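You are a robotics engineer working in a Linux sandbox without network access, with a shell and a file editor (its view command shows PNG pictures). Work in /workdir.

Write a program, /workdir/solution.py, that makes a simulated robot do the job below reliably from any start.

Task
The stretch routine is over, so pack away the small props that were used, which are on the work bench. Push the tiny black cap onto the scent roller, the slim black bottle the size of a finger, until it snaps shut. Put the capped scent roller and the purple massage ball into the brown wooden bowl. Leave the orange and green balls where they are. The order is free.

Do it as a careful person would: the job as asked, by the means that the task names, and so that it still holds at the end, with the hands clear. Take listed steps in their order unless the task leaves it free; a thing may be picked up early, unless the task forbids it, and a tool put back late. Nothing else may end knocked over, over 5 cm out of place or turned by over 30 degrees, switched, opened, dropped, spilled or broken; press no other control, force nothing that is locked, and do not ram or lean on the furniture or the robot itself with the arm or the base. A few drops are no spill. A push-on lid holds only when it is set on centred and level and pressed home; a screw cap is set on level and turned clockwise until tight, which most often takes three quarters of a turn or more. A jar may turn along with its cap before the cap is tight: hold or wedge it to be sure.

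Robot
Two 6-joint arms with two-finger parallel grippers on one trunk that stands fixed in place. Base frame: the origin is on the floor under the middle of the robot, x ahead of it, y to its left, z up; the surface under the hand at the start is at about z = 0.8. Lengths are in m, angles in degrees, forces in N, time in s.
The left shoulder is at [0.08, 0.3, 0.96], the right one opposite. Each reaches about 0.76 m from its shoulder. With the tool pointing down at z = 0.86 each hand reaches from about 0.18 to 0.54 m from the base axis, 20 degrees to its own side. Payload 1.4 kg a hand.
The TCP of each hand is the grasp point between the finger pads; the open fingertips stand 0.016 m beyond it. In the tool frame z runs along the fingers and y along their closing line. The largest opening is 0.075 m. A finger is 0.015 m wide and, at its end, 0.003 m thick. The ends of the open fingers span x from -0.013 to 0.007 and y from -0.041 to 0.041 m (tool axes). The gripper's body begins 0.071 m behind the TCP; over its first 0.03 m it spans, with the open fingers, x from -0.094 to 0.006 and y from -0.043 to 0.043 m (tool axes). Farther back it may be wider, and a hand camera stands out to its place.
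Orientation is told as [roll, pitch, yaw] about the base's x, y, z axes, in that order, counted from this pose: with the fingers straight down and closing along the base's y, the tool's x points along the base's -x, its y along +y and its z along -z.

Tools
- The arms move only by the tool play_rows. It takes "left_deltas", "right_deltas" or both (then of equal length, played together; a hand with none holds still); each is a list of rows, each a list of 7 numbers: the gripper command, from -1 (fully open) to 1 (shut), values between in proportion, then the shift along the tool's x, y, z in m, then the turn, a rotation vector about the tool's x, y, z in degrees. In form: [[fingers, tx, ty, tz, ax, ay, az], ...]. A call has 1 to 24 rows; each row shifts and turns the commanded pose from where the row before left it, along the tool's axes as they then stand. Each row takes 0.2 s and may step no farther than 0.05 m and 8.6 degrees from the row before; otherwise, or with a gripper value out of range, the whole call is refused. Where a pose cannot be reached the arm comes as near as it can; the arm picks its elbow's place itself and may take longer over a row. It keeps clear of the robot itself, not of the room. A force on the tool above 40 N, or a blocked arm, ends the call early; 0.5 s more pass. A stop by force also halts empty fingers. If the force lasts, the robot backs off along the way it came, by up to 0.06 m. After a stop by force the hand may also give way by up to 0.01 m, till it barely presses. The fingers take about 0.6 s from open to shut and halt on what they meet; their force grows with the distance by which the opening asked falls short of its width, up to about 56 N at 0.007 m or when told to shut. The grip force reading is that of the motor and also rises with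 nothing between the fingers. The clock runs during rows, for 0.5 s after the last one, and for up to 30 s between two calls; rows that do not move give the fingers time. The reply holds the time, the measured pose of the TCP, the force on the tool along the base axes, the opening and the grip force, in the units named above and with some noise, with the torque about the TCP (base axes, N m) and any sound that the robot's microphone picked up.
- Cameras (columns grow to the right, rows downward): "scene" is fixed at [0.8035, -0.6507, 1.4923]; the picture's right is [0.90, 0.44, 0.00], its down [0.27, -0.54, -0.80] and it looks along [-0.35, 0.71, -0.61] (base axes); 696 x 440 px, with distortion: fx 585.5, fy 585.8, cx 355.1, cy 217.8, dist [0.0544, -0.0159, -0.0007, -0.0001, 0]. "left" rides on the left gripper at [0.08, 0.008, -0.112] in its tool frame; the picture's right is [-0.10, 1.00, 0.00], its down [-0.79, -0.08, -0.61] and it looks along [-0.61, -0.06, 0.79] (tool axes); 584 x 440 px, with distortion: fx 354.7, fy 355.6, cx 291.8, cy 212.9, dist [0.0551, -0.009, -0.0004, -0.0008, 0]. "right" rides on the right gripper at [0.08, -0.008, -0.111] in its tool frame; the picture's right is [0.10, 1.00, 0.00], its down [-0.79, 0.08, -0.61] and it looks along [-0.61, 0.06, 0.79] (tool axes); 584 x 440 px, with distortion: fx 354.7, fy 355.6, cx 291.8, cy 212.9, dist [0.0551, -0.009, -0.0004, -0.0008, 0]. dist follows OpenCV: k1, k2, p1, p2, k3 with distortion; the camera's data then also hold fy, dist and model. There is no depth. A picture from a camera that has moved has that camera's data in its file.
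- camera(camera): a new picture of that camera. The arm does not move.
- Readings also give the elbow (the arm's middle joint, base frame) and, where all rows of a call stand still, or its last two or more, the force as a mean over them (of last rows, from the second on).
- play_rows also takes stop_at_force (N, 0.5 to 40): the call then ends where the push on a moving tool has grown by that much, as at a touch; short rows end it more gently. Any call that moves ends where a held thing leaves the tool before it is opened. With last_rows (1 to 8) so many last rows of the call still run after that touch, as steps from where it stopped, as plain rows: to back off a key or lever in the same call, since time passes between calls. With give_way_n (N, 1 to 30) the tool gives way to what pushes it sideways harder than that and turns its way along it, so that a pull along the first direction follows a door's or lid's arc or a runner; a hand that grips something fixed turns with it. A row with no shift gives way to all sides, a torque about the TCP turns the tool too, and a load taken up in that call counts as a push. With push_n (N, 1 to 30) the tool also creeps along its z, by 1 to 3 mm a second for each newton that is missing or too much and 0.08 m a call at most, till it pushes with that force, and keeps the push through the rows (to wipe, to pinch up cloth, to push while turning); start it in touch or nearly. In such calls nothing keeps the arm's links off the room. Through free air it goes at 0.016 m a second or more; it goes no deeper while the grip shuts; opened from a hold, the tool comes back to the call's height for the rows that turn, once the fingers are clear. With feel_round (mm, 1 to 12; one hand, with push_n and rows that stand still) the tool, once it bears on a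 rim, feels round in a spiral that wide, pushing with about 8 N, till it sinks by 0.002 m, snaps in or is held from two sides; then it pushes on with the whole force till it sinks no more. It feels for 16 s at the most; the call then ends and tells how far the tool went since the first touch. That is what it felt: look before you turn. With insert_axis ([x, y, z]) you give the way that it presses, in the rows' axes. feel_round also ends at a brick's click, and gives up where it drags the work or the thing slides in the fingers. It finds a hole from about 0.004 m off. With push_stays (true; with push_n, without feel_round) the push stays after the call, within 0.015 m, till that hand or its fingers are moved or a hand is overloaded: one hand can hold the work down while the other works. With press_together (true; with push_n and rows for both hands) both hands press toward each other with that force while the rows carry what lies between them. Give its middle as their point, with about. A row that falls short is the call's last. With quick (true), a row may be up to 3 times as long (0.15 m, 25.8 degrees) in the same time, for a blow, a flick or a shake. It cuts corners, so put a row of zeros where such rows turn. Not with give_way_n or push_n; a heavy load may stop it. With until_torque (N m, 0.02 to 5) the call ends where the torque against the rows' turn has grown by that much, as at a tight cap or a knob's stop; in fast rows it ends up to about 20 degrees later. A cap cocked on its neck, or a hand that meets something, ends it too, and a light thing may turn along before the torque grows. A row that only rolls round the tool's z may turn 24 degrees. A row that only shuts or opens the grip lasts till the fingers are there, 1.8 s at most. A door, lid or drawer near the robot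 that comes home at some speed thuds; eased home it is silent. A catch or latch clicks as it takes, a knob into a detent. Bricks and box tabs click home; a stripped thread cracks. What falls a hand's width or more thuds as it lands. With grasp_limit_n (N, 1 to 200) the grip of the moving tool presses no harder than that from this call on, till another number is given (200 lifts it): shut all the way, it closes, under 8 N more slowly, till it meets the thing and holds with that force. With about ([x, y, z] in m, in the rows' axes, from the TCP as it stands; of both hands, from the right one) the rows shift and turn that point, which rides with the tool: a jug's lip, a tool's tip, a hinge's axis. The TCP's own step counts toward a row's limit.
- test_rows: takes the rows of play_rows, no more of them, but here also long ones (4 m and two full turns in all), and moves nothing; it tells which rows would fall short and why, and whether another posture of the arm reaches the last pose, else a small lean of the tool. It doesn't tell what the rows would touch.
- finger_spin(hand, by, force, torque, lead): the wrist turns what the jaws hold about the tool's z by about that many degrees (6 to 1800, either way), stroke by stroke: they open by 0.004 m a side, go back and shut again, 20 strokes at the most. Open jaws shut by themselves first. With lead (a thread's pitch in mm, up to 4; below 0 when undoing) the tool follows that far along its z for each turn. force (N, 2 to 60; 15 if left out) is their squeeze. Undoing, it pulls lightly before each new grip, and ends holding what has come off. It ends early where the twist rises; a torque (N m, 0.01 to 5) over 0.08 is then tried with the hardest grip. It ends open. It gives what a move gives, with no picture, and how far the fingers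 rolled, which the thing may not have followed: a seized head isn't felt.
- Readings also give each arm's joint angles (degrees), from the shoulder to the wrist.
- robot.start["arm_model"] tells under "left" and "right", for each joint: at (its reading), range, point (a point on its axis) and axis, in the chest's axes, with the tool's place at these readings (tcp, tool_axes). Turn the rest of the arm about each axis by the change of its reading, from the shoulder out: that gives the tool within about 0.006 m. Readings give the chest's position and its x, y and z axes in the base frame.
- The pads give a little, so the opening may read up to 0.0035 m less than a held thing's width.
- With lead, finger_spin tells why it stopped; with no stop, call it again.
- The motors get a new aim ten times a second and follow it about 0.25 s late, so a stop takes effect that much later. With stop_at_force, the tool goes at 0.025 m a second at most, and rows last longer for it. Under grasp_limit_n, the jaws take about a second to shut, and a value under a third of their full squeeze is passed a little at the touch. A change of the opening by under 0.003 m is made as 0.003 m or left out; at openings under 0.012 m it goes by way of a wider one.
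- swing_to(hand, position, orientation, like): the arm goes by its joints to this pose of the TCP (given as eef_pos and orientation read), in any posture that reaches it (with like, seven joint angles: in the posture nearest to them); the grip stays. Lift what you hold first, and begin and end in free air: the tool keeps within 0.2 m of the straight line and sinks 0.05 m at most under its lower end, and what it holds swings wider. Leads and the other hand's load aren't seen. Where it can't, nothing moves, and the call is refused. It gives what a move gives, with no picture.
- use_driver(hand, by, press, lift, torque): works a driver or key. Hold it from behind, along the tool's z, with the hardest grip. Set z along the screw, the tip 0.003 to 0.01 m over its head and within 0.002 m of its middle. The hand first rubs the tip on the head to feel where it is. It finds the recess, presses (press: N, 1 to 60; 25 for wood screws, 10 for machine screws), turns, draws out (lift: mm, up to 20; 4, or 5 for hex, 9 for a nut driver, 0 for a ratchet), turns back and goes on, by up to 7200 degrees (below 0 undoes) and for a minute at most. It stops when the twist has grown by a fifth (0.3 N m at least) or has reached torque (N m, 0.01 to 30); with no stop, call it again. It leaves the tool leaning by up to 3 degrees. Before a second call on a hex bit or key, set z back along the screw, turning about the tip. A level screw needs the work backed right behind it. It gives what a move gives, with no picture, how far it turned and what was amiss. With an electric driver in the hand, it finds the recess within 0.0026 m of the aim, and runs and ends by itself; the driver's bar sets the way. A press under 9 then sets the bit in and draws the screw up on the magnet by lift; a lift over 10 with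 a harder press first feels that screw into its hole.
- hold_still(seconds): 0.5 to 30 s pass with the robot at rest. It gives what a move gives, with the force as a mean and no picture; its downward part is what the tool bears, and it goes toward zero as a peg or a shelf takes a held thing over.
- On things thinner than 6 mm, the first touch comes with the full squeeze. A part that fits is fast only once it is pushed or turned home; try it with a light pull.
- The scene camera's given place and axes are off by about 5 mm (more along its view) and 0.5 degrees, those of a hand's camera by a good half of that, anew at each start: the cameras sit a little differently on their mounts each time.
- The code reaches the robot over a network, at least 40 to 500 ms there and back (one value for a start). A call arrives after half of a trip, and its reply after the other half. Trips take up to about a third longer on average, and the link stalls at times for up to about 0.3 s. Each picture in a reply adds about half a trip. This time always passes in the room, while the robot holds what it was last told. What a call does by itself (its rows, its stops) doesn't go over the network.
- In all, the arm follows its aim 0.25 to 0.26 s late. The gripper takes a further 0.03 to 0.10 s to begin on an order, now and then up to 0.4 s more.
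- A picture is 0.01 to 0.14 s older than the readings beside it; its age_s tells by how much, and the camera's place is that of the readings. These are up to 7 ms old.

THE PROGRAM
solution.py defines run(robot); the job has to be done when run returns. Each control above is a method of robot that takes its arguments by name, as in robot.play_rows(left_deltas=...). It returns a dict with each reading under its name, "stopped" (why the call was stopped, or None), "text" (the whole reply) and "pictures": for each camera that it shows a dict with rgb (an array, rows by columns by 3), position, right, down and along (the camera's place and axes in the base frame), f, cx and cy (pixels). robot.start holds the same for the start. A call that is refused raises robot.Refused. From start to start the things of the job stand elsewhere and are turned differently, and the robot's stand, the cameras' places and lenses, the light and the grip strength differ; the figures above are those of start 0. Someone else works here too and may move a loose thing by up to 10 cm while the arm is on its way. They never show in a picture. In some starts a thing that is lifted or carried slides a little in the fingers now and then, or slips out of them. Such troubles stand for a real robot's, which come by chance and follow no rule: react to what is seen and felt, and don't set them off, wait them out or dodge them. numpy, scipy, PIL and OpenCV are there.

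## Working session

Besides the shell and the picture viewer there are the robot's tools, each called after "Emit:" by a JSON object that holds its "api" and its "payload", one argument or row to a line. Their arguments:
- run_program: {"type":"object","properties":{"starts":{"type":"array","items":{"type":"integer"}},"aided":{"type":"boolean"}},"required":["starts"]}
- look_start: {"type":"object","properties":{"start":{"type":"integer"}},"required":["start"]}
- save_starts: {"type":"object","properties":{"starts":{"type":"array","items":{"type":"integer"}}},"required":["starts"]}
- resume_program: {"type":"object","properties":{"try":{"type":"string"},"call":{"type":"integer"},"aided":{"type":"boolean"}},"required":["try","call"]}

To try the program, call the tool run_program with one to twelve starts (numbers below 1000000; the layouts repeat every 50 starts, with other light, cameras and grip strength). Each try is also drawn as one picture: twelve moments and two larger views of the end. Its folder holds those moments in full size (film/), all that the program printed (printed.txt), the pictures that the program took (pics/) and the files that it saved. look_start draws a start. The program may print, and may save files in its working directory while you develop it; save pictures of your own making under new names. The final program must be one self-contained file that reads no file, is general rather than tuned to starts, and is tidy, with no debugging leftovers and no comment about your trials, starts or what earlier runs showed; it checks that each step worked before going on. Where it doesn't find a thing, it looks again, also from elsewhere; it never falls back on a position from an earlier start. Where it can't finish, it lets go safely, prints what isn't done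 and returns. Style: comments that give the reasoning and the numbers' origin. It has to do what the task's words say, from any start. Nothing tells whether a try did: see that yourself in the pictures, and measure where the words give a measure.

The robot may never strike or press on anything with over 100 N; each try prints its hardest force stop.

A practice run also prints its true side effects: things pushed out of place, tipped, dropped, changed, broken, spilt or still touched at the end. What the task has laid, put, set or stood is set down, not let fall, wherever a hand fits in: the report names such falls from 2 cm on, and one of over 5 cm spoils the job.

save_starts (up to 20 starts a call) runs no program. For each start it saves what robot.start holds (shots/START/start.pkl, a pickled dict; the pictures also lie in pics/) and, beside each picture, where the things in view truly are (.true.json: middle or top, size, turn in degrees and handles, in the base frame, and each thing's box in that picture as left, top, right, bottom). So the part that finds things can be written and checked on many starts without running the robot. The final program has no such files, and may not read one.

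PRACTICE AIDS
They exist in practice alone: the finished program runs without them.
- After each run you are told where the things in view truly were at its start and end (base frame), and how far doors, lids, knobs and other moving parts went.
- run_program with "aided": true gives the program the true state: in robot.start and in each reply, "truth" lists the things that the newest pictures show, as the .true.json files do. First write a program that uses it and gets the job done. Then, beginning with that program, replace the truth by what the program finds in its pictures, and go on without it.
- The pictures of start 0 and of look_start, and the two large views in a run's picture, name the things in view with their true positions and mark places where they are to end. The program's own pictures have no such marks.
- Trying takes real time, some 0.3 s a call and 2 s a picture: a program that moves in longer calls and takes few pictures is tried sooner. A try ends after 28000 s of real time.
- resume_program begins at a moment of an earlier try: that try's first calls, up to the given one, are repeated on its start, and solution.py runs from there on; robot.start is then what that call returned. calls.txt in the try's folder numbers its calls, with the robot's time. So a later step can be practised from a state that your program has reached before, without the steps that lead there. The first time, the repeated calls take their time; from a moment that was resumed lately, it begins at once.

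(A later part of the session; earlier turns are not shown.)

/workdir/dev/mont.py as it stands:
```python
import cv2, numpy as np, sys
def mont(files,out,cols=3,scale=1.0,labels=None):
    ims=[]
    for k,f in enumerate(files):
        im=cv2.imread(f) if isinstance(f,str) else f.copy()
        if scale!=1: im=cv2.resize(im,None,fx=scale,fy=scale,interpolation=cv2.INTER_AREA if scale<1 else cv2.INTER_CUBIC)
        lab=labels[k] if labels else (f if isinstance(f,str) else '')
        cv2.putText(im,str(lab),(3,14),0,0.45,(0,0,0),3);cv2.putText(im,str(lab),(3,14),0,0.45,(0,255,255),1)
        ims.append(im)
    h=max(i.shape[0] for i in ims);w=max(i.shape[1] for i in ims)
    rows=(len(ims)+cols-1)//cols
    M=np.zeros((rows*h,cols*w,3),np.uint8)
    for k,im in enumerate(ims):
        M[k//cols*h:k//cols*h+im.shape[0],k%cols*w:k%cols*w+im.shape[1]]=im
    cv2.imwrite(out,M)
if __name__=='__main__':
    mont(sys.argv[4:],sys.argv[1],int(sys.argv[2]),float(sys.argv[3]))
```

View /tmp/m1.png

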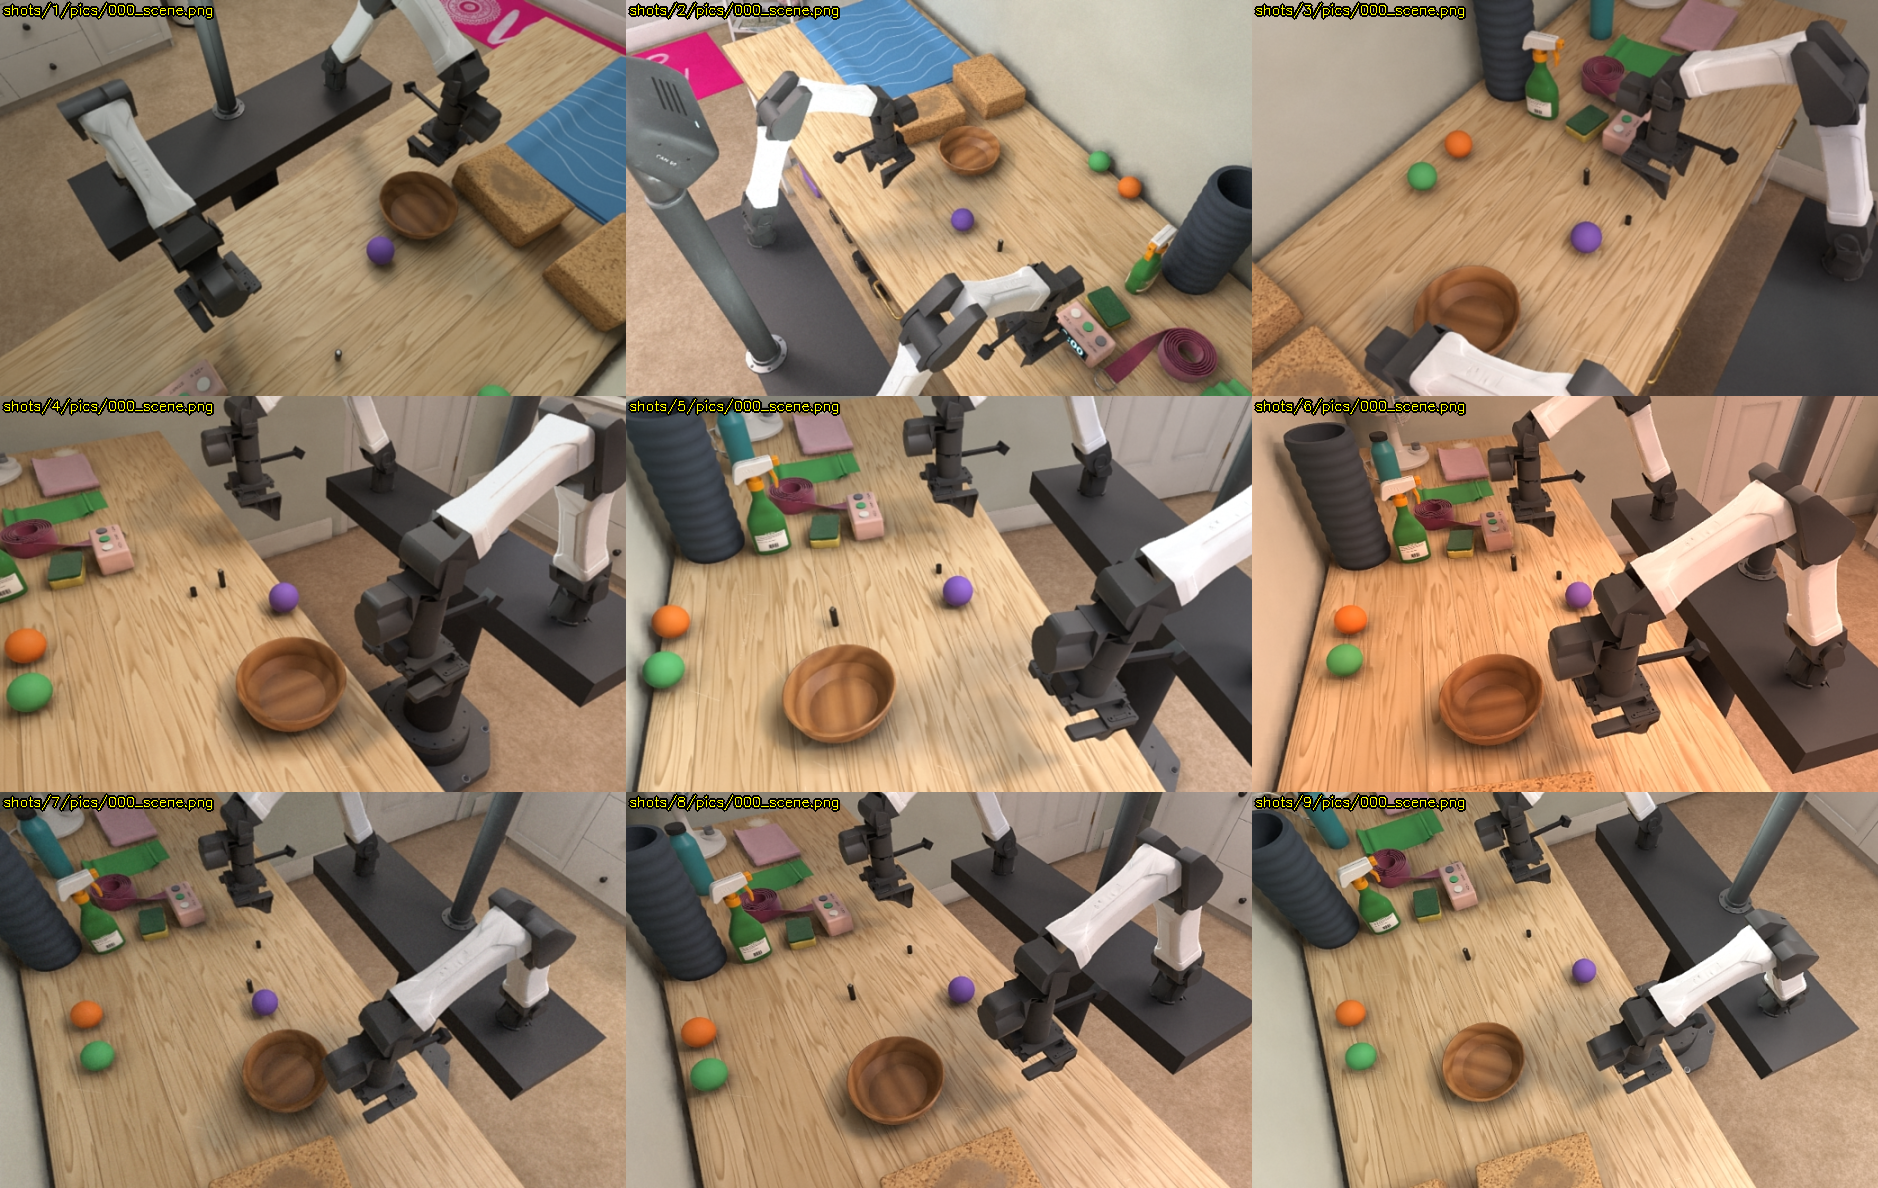

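View /tmp/m2.png

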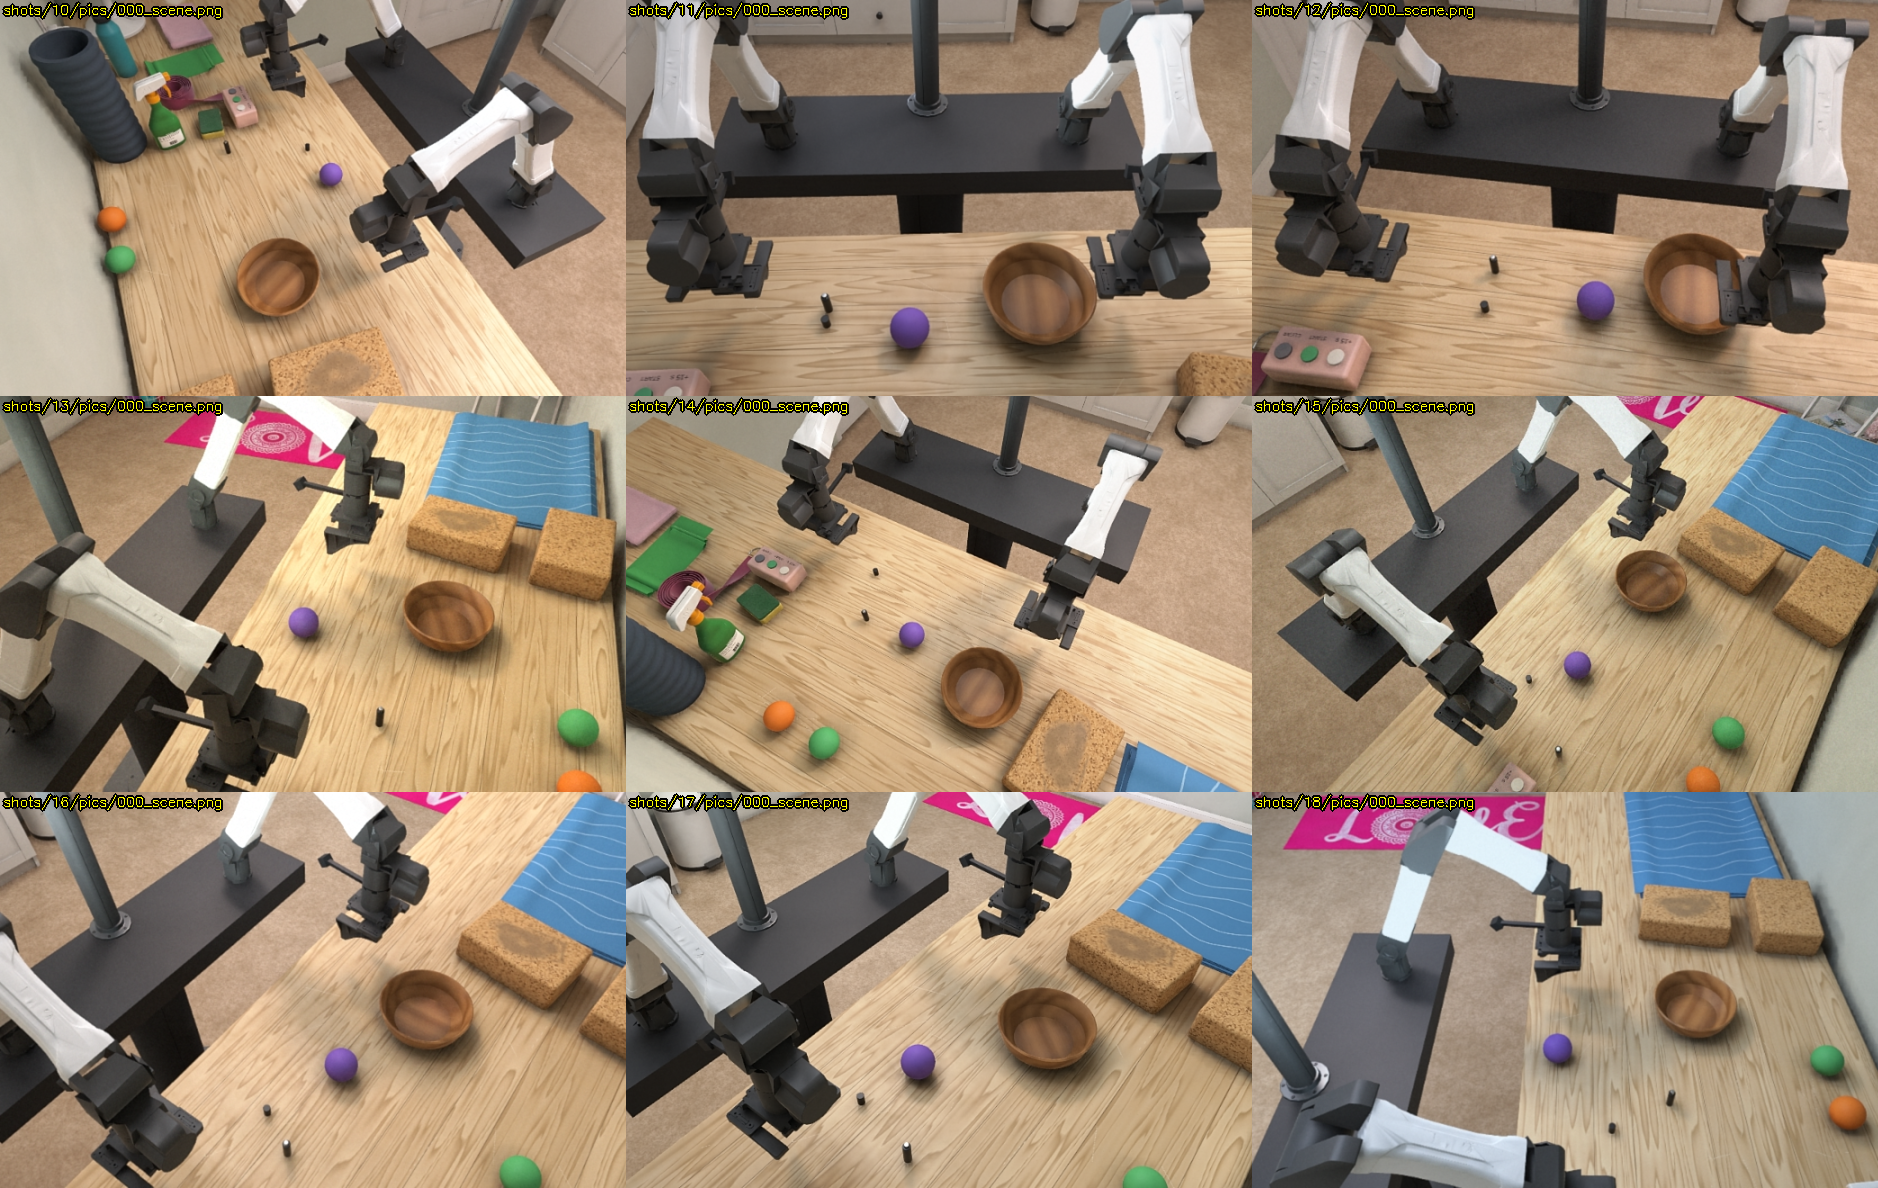

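```bash
cd /workdir; cat > /tmp/a.py <<'E'
import pickle, json, numpy as np
for i in range(40):
    s=pickle.load(open(f'shots/{i}/start.pkl','rb'))
    T=json.load(open(f'shots/{i}/pics/000_scene.true.json'))['things']
    o=f'{i:2d} '
    for n in ['scent roller','roller cap','massage ball','ball bowl']:
        o+=n[-4:]+str([t['centre'][:2] for t in T if t['name']==n])+' '
    P=s['pictures']
    r=[t['centre'] for t in T if t['name']=='scent roller'][0]
    print(o, 'dR %.3f dL %.3f'%(np.hypot(r[0]-.06,r[1]+.3),np.hypot(r[0]-.06,r[1]-.3)),P['scene']['position'], P['scene']['f'], P['right']['f'], s['right_eef_pos'], P['scene']['rgb'].shape[:2], P['right']['rgb'].shape[:2])
E
python3 /tmp/a.py; python3 -c "import cv2,scipy,numpy;print(cv2.__version__,scipy.__version__,numpy.__version__)"; python3 -c "import matplotlib"; python3 -c "import torch"; python3 -c "import sklearn"; which gcc
python3 dev/mont.py /tmp/m1.png 3 1 shots/{1,3,6,7,11,12,15,17,19}/pics/000_right.png
```

```text
 0 ller[[0.55, -0.236]]  cap[[0.45, -0.12]] ball[[0.339, 0.073]] bowl[[0.621, 0.145]]  dR 0.494 dL 0.726 [ 0.8035 -0.6507  1.4923] 585.5 354.7 [0.396, -0.2974, 0.8843] (440, 696) (440, 584)
 1 ller[[0.64, -0.18]]  cap[[0.4, -0.22]] ball[[0.53, 0.038]] bowl[[0.5, 0.186]]  dR 0.592 dL 0.753 [ 0.7725 -0.3229  1.6525] 447.7 354.7 [0.3939, -0.2993, 0.8846] (440, 696) (440, 584)
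 2 ller[[0.569, -0.041]]  cap[[0.45, -0.12]] ball[[0.531, 0.078]] bowl[[0.692, 0.273]]  dR 0.571 dL 0.613 [ 0.0121 -0.6116  1.981 ] 588.7 354.7 [0.397, -0.2976, 0.8842] (440, 696) (440, 584)
 3 ller[[0.582, -0.269]]  cap[[0.45, -0.22]] ball[[0.493, -0.122]] bowl[[0.576, 0.136]]  dR 0.523 dL 0.772 [0.1909 0.408  1.6724] 588.7 354.7 [0.3971, -0.3009, 0.8841] (440, 696) (440, 584)
 4 ller[[0.584, -0.17]]  cap[[0.65, -0.17]] ball[[0.496, -0.034]] bowl[[0.584, 0.18]]  dR 0.540 dL 0.704 [0.78   0.6233 1.4369] 496.6 354.7 [0.3979, -0.303, 0.8846] (440, 696) (440, 584)
 5 ller[[0.743, -0.074]]  cap[[0.5, -0.17]] ball[[0.489, -0.067]] bowl[[0.754, 0.123]]  dR 0.719 dL 0.779 [0.7359 0.6436 1.5207] 547.8 354.7 [0.3973, -0.2996, 0.8847] (440, 696) (440, 584)
 6 ller[[0.503, -0.238]]  cap[[0.4, -0.17]] ball[[0.382, -0.058]] bowl[[0.616, 0.183]]  dR 0.447 dL 0.697 [0.6165 0.6965 1.4911] 484.8 354.7 [0.3964, -0.3006, 0.8844] (440, 696) (440, 584)
 7 ller[[0.529, -0.092]]  cap[[0.45, -0.22]] ball[[0.519, -0.023]] bowl[[0.552, 0.164]]  dR 0.513 dL 0.611 [0.6723 0.5135 1.6196] 445.7 354.7 [0.3939, -0.2972, 0.8841] (440, 696) (440, 584)
 8 ller[[0.642, -0.093]]  cap[[0.45, -0.17]] ball[[0.422, 0.04]] bowl[[0.659, 0.183]]  dR 0.618 dL 0.702 [0.7949 0.6054 1.541 ] 469.6 354.7 [0.3979, -0.2998, 0.8846] (440, 696) (440, 584)
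 9 ller[[0.677, -0.167]]  cap[[0.5, -0.17]] ball[[0.419, 0.014]] bowl[[0.731, 0.143]]  dR 0.631 dL 0.774 [0.6929 0.4994 1.7413] 464.7 354.7 [0.3975, -0.3031, 0.8833] (440, 696) (440, 584)
10 ller[[0.662, -0.208]]  cap[[0.45, -0.12]] ball[[0.441, 0.014]] bowl[[0.68, 0.233]]  dR 0.609 dL 0.788 [0.7559 0.6039 1.671 ] 440.8 354.7 [0.3977, -0.2972, 0.8843] (440, 696) (440, 584)
11 ller[[0.422, -0.17]]  cap[[0.45, -0.17]] ball[[0.475, -0.031], [0.802, -0.14]] bowl[[0.422, 0.18]]  dR 0.385 dL 0.593 [0.8648 0.0167 1.6075] 588.7 354.7 [0.4008, -0.2975, 0.8893] (440, 696) (440, 584)
12 ller[[0.374, -0.12]]  cap[[0.45, -0.12]] ball[[0.424, 0.064], [0.754, -0.09], [0.754, 0.03]] bowl[[0.374, 0.23]]  dR 0.362 dL 0.524 [0.8411 0.0786 1.6274] 588.7 354.7 [0.3986, -0.2995, 0.8845] (440, 696) (440, 584)
13 ller[[0.607, -0.088]]  cap[[0.45, -0.12]] ball[[0.402, 0.078]] bowl[[0.679, 0.184]]  dR 0.587 dL 0.671 [ 0.6864 -0.6308  1.6246] 588.7 354.7 [0.3992, -0.2973, 0.8842] (440, 696) (440, 584)
14 ller[[0.579, -0.116]]  cap[[0.45, -0.17]] ball[[0.573, 0.018]] bowl[[0.614, 0.225]]  dR 0.551 dL 0.665 [0.8885 0.272  1.7221] 436.3 354.7 [0.3978, -0.2975, 0.8843] (440, 696) (440, 584)
15 ller[[0.603, -0.257]]  cap[[0.45, -0.17]] ball[[0.526, -0.083]] bowl[[0.544, 0.216]]  dR 0.545 dL 0.778 [ 0.7385 -0.3926  1.6919] 442.1 354.7 [0.3976, -0.2979, 0.8841] (440, 696) (440, 584)
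16 ller[[0.576, -0.157]]  cap[[0.5, -0.12]] ball[[0.56, 0.026]] bowl[[0.624, 0.226]]  dR 0.535 dL 0.689 [ 0.8208 -0.4045  1.6898] 588.7 354.7 [0.3977, -0.3032, 0.8846] (440, 696) (440, 584)
17 ller[[0.585, -0.198]]  cap[[0.45, -0.17]] ball[[0.486, -0.058]] bowl[[0.626, 0.151]]  dR 0.535 dL 0.724 [ 0.8868 -0.4748  1.6015] 584.9 354.7 [0.3988, -0.2974, 0.8841] (440, 696) (440, 584)
18 ller[[0.669, -0.009]]  cap[[0.55, -0.07]] ball[[0.44, 0.103]] bowl[[0.746, 0.225]]  dR 0.675 dL 0.683 [ 0.4753 -0.5588  1.7415] 588.7 354.7 [0.3968, -0.3032, 0.8846] (440, 696) (440, 584)
19 ller[[0.651, -0.233]]  cap[[0.45, -0.12]] ball[[0.418, 0.045]] bowl[[0.715, 0.211]]  dR 0.595 dL 0.796 [ 0.7617 -0.5928  1.6563] 552.1 354.7 [0.3931, -0.2972, 0.8844] (440, 696) (440, 584)
20 ller[[0.672, -0.275]]  cap[[0.45, -0.17]] ball[[0.641, -0.074]] bowl[[0.704, 0.174]]  dR 0.613 dL 0.840 [0.17   0.6058 1.5576] 489.7 354.7 [0.3975, -0.2972, 0.8845] (440, 696) (440, 584)
21 ller[[0.681, -0.222]]  cap[[0.5, -0.17]] ball[[0.501, 0.016]] bowl[[0.677, 0.191]]  dR 0.626 dL 0.811 [0.2049 0.4232 1.7207] 472.4 354.7 [0.3942, -0.2999, 0.8843] (440, 696) (440, 584)
22 ller[[0.629, -0.143]]  cap[[0.55, -0.17]] ball[[0.495, 0.019]] bowl[[0.505, 0.18]]  dR 0.590 dL 0.721 [ 0.9669 -0.0879  1.5919] 515.8 354.7 [0.398, -0.303, 0.8846] (440, 696) (440, 584)
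23 ller[[0.667, -0.082]]  cap[[0.45, -0.17]] ball[[0.48, -0.039]] bowl[[0.586, 0.121]]  dR 0.645 dL 0.717 [0.8329 0.5029 1.5109] 488.1 354.7 [0.3994, -0.3007, 0.885] (440, 696) (440, 584)
24 ller[[0.618, -0.211]]  cap[[0.5, -0.22]] ball[[0.532, -0.012]] bowl[[0.792, 0.096]]  dR 0.565 dL 0.757 [0.3991 0.5502 1.6238] 588.7 354.7 [0.3977, -0.2995, 0.8844] (440, 696) (440, 584)
25 ller[[0.547, -0.109]]  cap[[0.45, -0.22]] ball[[0.385, -0.106]] bowl[[0.59, 0.177]]  dR 0.523 dL 0.636 [0.8557 0.5117 1.5504] 439.7 354.7 [0.3977, -0.2976, 0.8843] (440, 696) (440, 584)
26 ller[[0.368, -0.17]]  cap[[0.45, -0.17]] ball[[0.457, -0.068], [0.748, -0.02]] bowl[[0.368, 0.18]]  dR 0.334 dL 0.562 [ 0.9049 -0.2699  1.4496] 576.9 354.7 [0.3984, -0.2978, 0.8844] (440, 696) (440, 584)
27 ller[[0.747, -0.146]]  cap[[0.5, -0.17]] ball[[0.604, 0.016]] bowl[[0.703, 0.196]]  dR 0.704 dL 0.819 [0.2834 0.5706 1.6537] 493.4 354.7 [0.3937, -0.3025, 0.8847] (440, 696) (440, 584)
28 ller[[0.652, -0.131]]  cap[[0.45, -0.17]] ball[[0.403, -0.08]] bowl[[0.572, 0.158]]  dR 0.616 dL 0.732 [0.857  0.8944 1.6893] 588.7 354.7 [0.3977, -0.2973, 0.8842] (440, 696) (440, 584)
29 ller[[0.625, -0.113]]  cap[[0.45, -0.12]] ball[[0.485, -0.03]] bowl[[0.585, 0.216]]  dR 0.595 dL 0.700 [0.5129 0.6083 1.6539] 514.5 354.7 [0.398, -0.2995, 0.8846] (440, 696) (440, 584)
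30 ller[[0.382, -0.17]]  cap[[0.45, -0.17]] ball[[0.418, 0.036]] bowl[[0.382, 0.18]]  dR 0.347 dL 0.570 [0.7657 0.1528 1.6379] 535.9 354.7 [0.3946, -0.299, 0.8845] (440, 696) (440, 584)
31 ller[[0.621, -0.22]]  cap[[0.45, -0.17]] ball[[0.452, 0.086]] bowl[[0.659, 0.185]]  dR 0.567 dL 0.765 [0.8833 0.4512 1.6765] 416.4 354.7 [0.3981, -0.2972, 0.8844] (440, 696) (440, 584)
32 ller[[0.653, -0.244]]  cap[[0.45, -0.22]] ball[[0.428, -0.16]] bowl[[0.571, 0.107]]  dR 0.596 dL 0.805 [0.2046 0.4409 1.6478] 438.5 354.7 [0.3971, -0.2972, 0.8844] (440, 696) (440, 584)
33 ller[[0.64, -0.174]]  cap[[0.45, -0.17]] ball[[0.664, -0.042]] bowl[[0.699, 0.163]]  dR 0.594 dL 0.749 [ 0.8652 -0.5943  1.5787] 588.7 354.7 [0.3977, -0.2981, 0.8844] (440, 696) (440, 584)
34 ller[[0.627, -0.03]]  cap[[0.4, -0.12]] ball[[0.487, 0.038]] bowl[[0.561, 0.21]]  dR 0.628 dL 0.656 [ 0.7408 -0.3889  1.7114] 588.7 354.7 [0.3979, -0.3008, 0.8844] (440, 696) (440, 584)
35 ller[[0.384, -0.17]]  cap[[0.45, -0.17]] ball[[0.446, 0.018]] bowl[[0.384, 0.18]]  dR 0.349 dL 0.571 [ 0.8644 -0.0826  1.5688] 588.7 354.7 [0.3979, -0.2974, 0.8845] (440, 696) (440, 584)
36 ller[[0.58, -0.118]]  cap[[0.5, -0.17]] ball[[0.455, -0.087]] bowl[[0.467, 0.18]]  dR 0.551 dL 0.667 [0.7205 0.3554 1.6397] 483.7 354.7 [0.3981, -0.3026, 0.8846] (440, 696) (440, 584)
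37 ller[[0.55, -0.269]]  cap[[0.45, -0.22]] ball[[0.374, -0.149]] bowl[[0.422, 0.13]]  dR 0.491 dL 0.751 [ 0.8087 -0.4198  1.538 ] 436.2 354.7 [0.3944, -0.3005, 0.8839] (440, 696) (440, 584)
38 ller[[0.542, -0.197]]  cap[[0.4, -0.17]] ball[[0.465, -0.059]] bowl[[0.482, 0.122]]  dR 0.493 dL 0.692 [ 0.8117 -0.4172  1.5552] 511.1 354.7 [0.3956, -0.3027, 0.8855] (440, 696) (440, 584)
39 ller[[0.695, -0.221]]  cap[[0.5, -0.22]] ball[[0.677, -0.045]] bowl[[0.649, 0.131]]  dR 0.640 dL 0.821 [ 0.601  -0.7176  1.3989] 541.1 354.7 [0.3967, -0.3002, 0.8845] (440, 696) (440, 584)
4.12.0 1.16.1 2.3.5Traceback (most recent call last):
  File "<string>", line 1, in <module>
    import matplotlib
ModuleNotFoundError: No module named 'matplotlib'
Traceback (most recent call last):
  File "<string>", line 1, in <module>
    import torch
ModuleNotFoundError: No module named 'torch'
Traceback (most recent call last):
  File "<string>", line 1, in <module>
    import sklearn
ModuleNotFoundError: No module named 'sklearn'
which: no gcc in (/usr/local/sbin:/usr/local/bin:/usr/sbin:/usr/bin:/sbin:/bin)
```

View /tmp/m1.png

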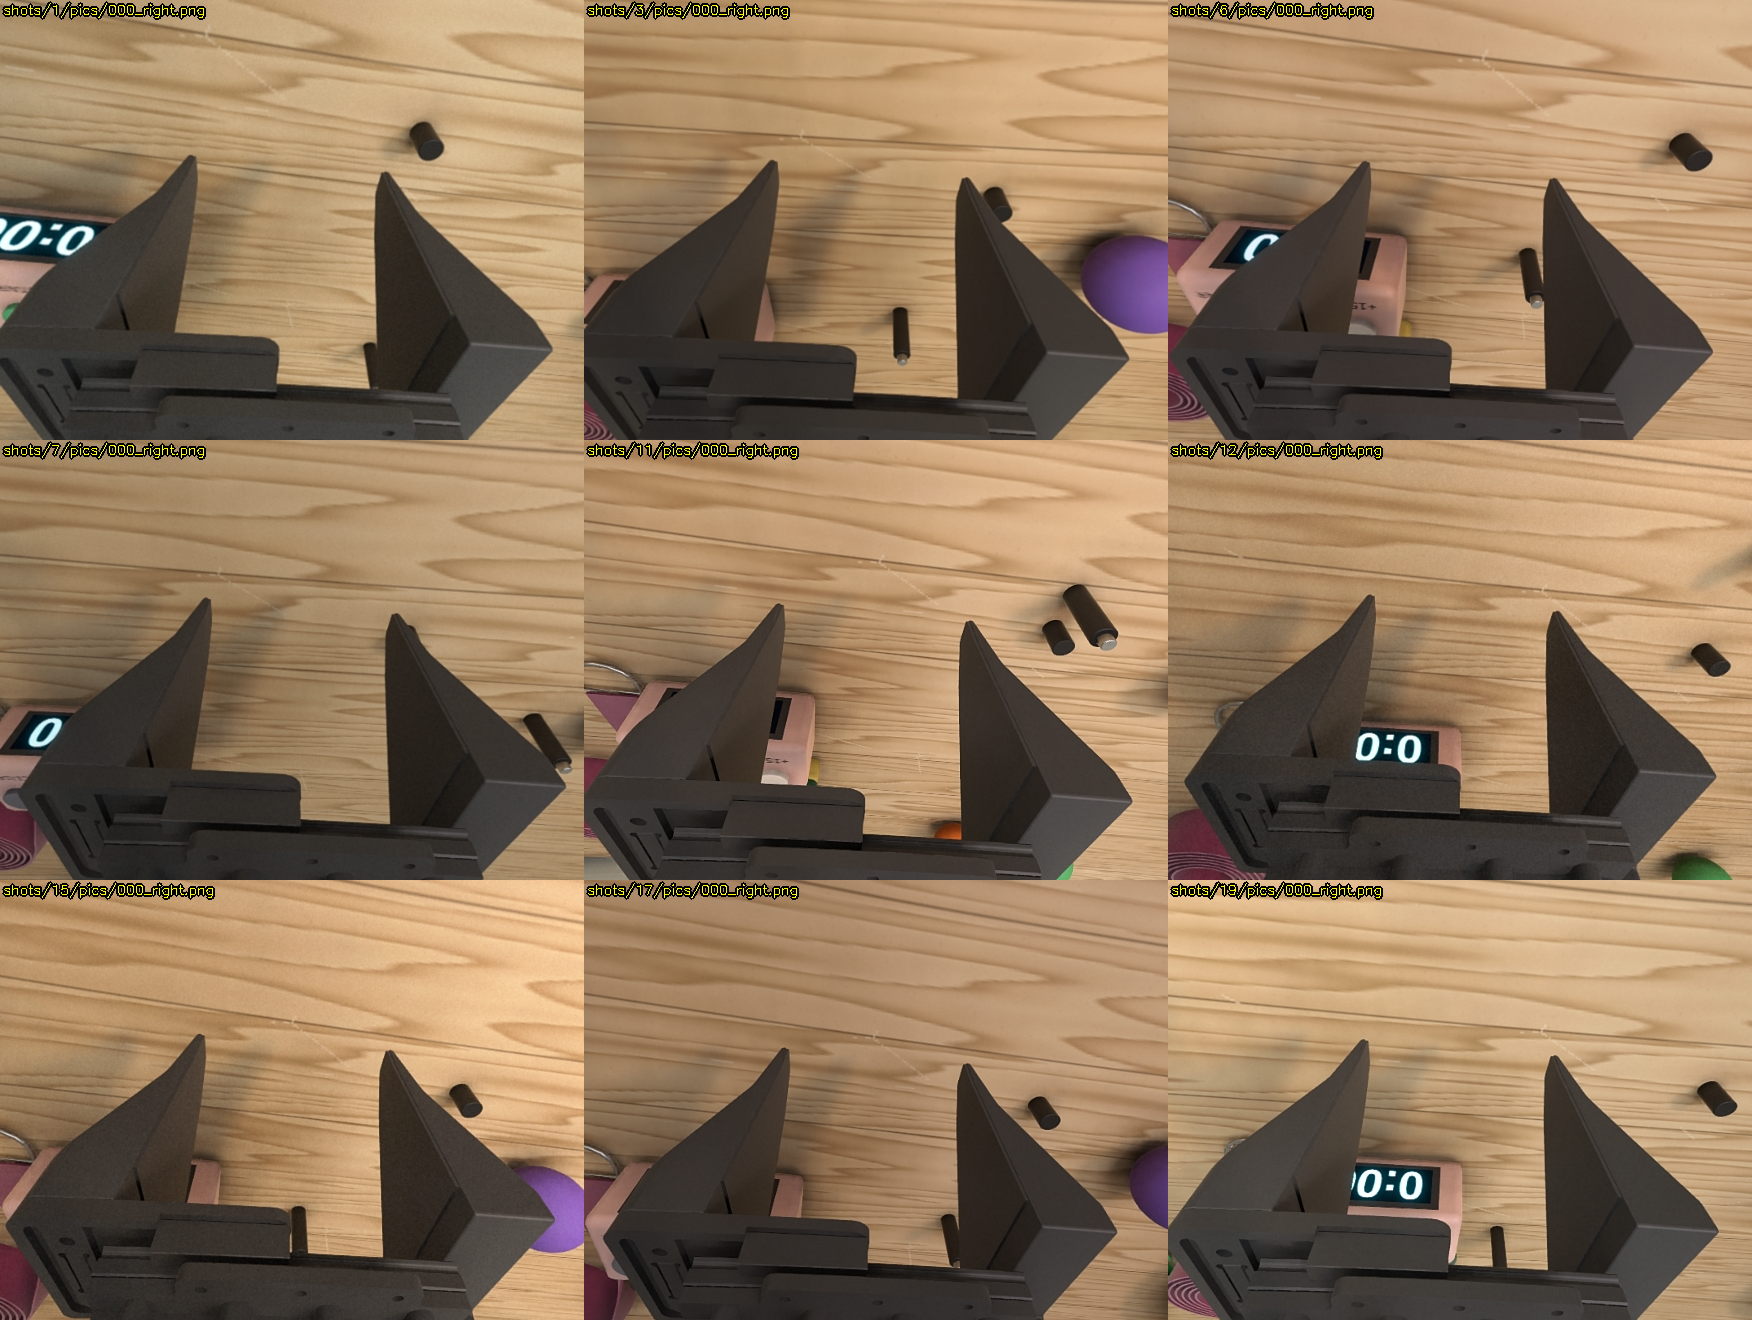

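```bash
cd /workdir; cat > /tmp/a.py <<'E'
import cv2,numpy as np,sys,json
sys.path.insert(0,'dev')
from mont import mont
ims=[]
for i in [11,26,30,35,6,37]:
    im=cv2.imread(f'shots/{i}/pics/000_right.png')
    T=json.load(open(f'shots/{i}/pics/000_right.true.json'))['things']
    b=[t for t in T if t['name']=='scent roller'][0].get('box')
    print(i,b,[t for t in T if t['name']=='roller cap'][0].get('box'))
    if b is None: continue
    c=cv2.getRectSubPix(im,(100,100),((b[0]+b[2])//2+.5,(b[1]+b[3])//2+.5))
    c=(255*(c/255.)**0.6).astype(np.uint8)
    ims.append(c)
mont(ims,'/tmp/m1.png',3,6)
E
python3 /tmp/a.py
```

```text
11 [478, 144, 535, 210] [458, 180, 491, 215]
26 [508, 79, 592, 136] [448, 205, 483, 240]
30 [499, 118, 570, 183] [445, 209, 477, 243]
35 [498, 99, 573, 157] [455, 197, 489, 232]
6 [350, 248, 376, 309] [501, 133, 545, 171]
37 [304, 283, 323, 344] [405, 196, 427, 226]
```

View /tmp/m1.png

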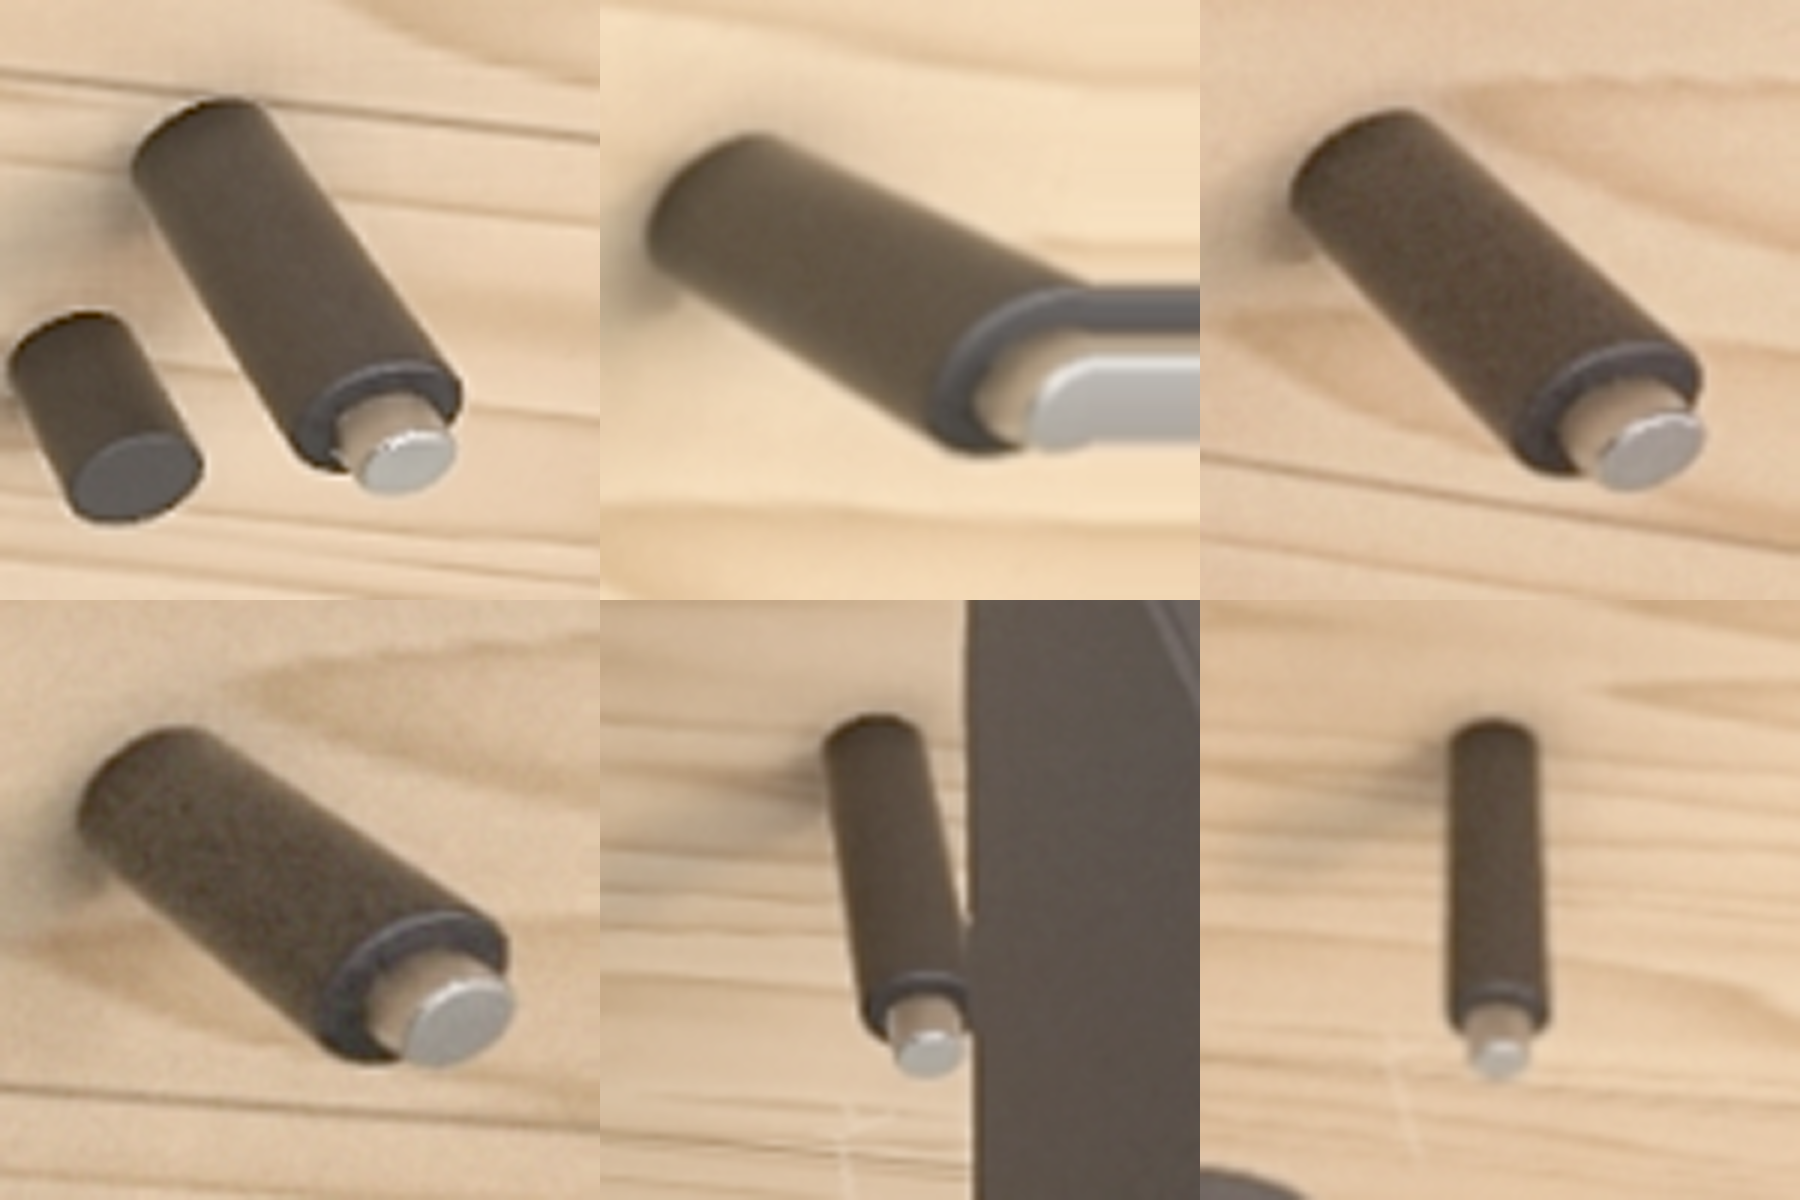

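```bash
cd /workdir; cat > solution.py <<'E'
import numpy as np, pickle, os, time
def run(robot):
    log=[]
    def show(tag,r):
        log.append((tag,{k:v for k,v in r.items() if k!='pictures'}))
        print(tag,r['clock'],r['right_eef_pos'],r['right_orientation'],r['right_contact_force'],r['right_joint angles'],r['right_finger_gap'],r['right_finger_force'],r['stopped'],list(r.get('pictures',{})))
    print(os.getcwd(),[a for a in dir(robot) if not a.startswith('_')])
    show('start',robot.start)
    t=time.time()
    def P(tag,rows,**k):
        r=robot.play_rows(right_deltas=rows,**k); show(tag,r); return r
    r=P('up',[[-1,0,0,-0.01,0,0,0]]*5); print(r['text']); print(r.keys())
    P('zero',[[-1,0,0,0,0,0,0]]*2)
    P('zero',[[-1,0,0,0,0,0,0]]*2)
    for ax in (1,2,3):
        for s in (1,-1):
            for i in range(8):
                row=[-1,0,0,0,0,0,0]; row[ax]=0.001*s
                P(f'ax{ax} {s}',[row])
    print(time.time()-t)
    r=robot.camera(camera='right'); print(r.keys(), r['text'])
    r=robot.test_rows(right_deltas=[[-1,-0.3,0,0,0,0,0]]); print(r)
    r=robot.hold_still(seconds=1); show('hold',r); print(r['text'])
    for g in (0,0.5,1,-1):
        P('grip',[[g,0,0,0,0,0,0]]); robot.camera(camera='right')
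    pickle.dump(log,open('log.pkl','wb'))
E
```

```text
(no output)
```

Emit:
{"api": "run_program", "payload": {
  "starts": [0],
  "aided": true
}}

```text
start 0: the program ran to its end; ended at 46 s after 62 calls; force stops 0; side effects: none; picture: runs/003_start0/film.png
truly, at the start (base frame, m): scent roller middle [0.55, -0.236, 0.824], turned 177.0 degrees; massage ball middle [0.339, 0.073, 0.831], turned -151.0 degrees; ball bowl middle [0.621, 0.145, 0.828], turned 44.0 degrees; add key middle [0.581, -0.305, 0.859], slid to -0.0 (shut 0.0, open 0.002); hold timer middle [0.575, -0.345, 0.829], turned -90.0 degrees; roller cap middle [0.45, -0.12, 0.81], turned 0.0 degrees; sponge middle [0.675, -0.325, 0.816]; yoga block middle [0.665, 0.485, 0.838], turned -9.0 degrees; mat spray trigger middle [0.76, -0.319, 0.98], turned to -0.0 degrees (shut 0.0, open 20.0); stretch strap middle [0.731, -0.499, 0.819], its own corners [[0.568, -0.465, 0.802], [0.761, -0.52, 0.801], [0.761, -0.52, 0.841], [0.568, -0.425, 0.802]], 21% lying open; mat spray middle [0.79, -0.315, 0.912], turned 8.0 degrees
truly, at the end (base frame, m): scent roller middle [0.55, -0.236, 0.824], turned 177.0 degrees; massage ball middle [0.339, 0.073, 0.831], turned -151.0 degrees; ball bowl middle [0.621, 0.145, 0.828], turned 44.0 degrees; add key middle [0.581, -0.305, 0.859], slid to -0.0 (shut 0.0, open 0.002); start key middle [0.581, -0.345, 0.859], slid to -0.0 (shut 0.0, open 0.002); hold timer middle [0.575, -0.345, 0.829], turned -90.0 degrees; clear key middle [0.581, -0.385, 0.859], slid to -0.0 (shut 0.0, open 0.002); roller cap middle [0.45, -0.12, 0.81], turned 0.0 degrees; strap ring middle [0.547, -0.445, 0.802], turned 0.0 degrees; sponge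 middle [0.675, -0.325, 0.816]; yoga block middle [0.665, 0.485, 0.838], turned -9.0 degrees; mat spray trigger middle [0.76, -0.319, 0.98], turned to -0.0 degrees (shut 0.0, open 20.0); mat spray middle [0.79, -0.315, 0.912], turned 8.0 degrees
truly, parts that move: add key slides from 0 (shut) to 2 (open) mm: -0 at the start, -0 to -0 on the way, -0 at the end; mat spray trigger turns from 0 (shut) to 20 (open) degrees: -0 at the start, -0 to -0 on the way, -0 at the end; start key slides from 0 (shut) to 2 (open) mm: -0 at the start, -0 to -0 on the way, -0 at the end; clear key slides from 0 (shut) to 2 (open) mm: -0 at the start, -0 to -0 on the way, -0 at the end
: [0.581, -0.385, 0.859], 'moves': 'slides', 'axis': [0.0, 0.0, -1.0], 'now': -0.0, 'shut_open': [0.0, 0.002]}, {'name': 'roller cap', 'centre': [0.45, -0.12, 0.81], 'size': [0.014, 0.014, 0.021], 'yaw': 0.0, 'tilt': 0, 'foot_top_z': [0.8, 0.821]}, {'name': 'strap ring', 'centre': [0.547, -0.445, 0.802], 'size': [0.037, 0.053, 0.006], 'yaw': 0.0, 'tilt': 0, 'foot_top_z': [0.799, 0.805]}, {'name': 'sponge', 'centre': [0.675, -0.325, 0.816], 'corners': [[0.653, -0.276, 0.803], [0.638, -0.364, 0.803], [0.697, -0.374, 0.817], [0.712, -0.286, 0.829]], 'top_z': 0.832}, {'name': 'yoga block', 'centre': [0.665, 0.485, 0.838], 'size': [0.228, 0.152, 0.076], 'yaw': -9.0, 'tilt': 0, 'foot_top_z': [0.8, 0.876]}, {'name': 'mat spray trigger', 'centre': [0.76, -0.319, 0.98], 'handles': [[0.753, -0.32, 0.975]], 'moves': 'turns', 'axis': [0.14, -0.99, 0.0], 'pivot': [0.764, -0.319, 1.003], 'now': -0.0, 'shut_open': [0.0, 20.0]}, {'name': 'mat spray', 'centre': [0.79, -0.315, 0.912], 'size': [0.099, 0.052, 0.225], 'yaw': 8.0, 'tilt': 0, 'foot_top_z': [0.8, 1.025]}], 'pictures': {}}
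hold 41.8 [0.3953, -0.2966, 0.9331] [0.4, 0.1, 0.6] [-2.9, 0.4, -1.7] [0.4, 24.4, 0.0, 85.5, 70.2, 89.6, -0.2] 0.075 0.0 None []
clock: 41.8
left_eef_pos: [0.3967, 0.2985, 0.8848]
left_orientation: [0.1, 0.1, -0.6]
left_contact_force: [0.4, 0.1, 0.1]
left_mean force: [-0.1, -0.13, 0.0]
left_moment: [0.01, 0.0, 0.0]
left_finger_gap: 0.075
left_finger_force: 0.1
left_joint angles: [0.3, 26.8, 0.0, 93.3, 60.1, 90.1, -0.3]
left_elbow: [0.1991, 0.2991, 1.196]
right_eef_pos: [0.3953, -0.2966, 0.9331]
right_orientation: [0.4, 0.1, 0.6]
right_contact_force: [-2.9, 0.4, -1.7]
right_mean force: [-3.22, 0.05, -1.22]
right_moment: [-0.02, -0.04, -0.02]
right_finger_gap: 0.075
right_finger_force: 0.0
right_joint angles: [0.4, 24.4, 0.0, 85.5, 70.2, 89.6, -0.2]
right_elbow: [0.1888, -0.299, 1.1999]
chest position: [0.0, -0.0001, 0.9601]
chest axes: [[1.0, 0.0, 0.0], [0.0, 1.0, 0.0], [0.0, 0.0, 1.0]]
grip 42.8 [0.3957, -0.2965, 0.9338] [0.4, 0.0, 0.5] [-1.9, 0.3, -1.7] [0.4, 24.4, 0.0, 85.4, 70.3, 89.6, -0.1] 0.0381 0.0 None []
grip 43.8 [0.3958, -0.2966, 0.9338] [0.4, 0.0, 0.5] [-1.0, -0.3, -0.5] [0.4, 24.4, 0.0, 85.4, 70.2, 89.6, -0.1] 0.0189 0.0 None []
grip 44.9 [0.3958, -0.2966, 0.9338] [0.4, 0.0, 0.5] [-0.9, 0.4, -1.2] [0.4, 24.4, 0.0, 85.4, 70.2, 89.6, -0.1] 0.0 43.7 None []
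grip 46.1 [0.3958, -0.2967, 0.9338] [0.4, 0.0, 0.5] [-1.0, 0.1, -0.8] [0.3, 24.4, 0.0, 85.4, 70.2, 89.6, -0.1] 0.0744 0.0 None []
```

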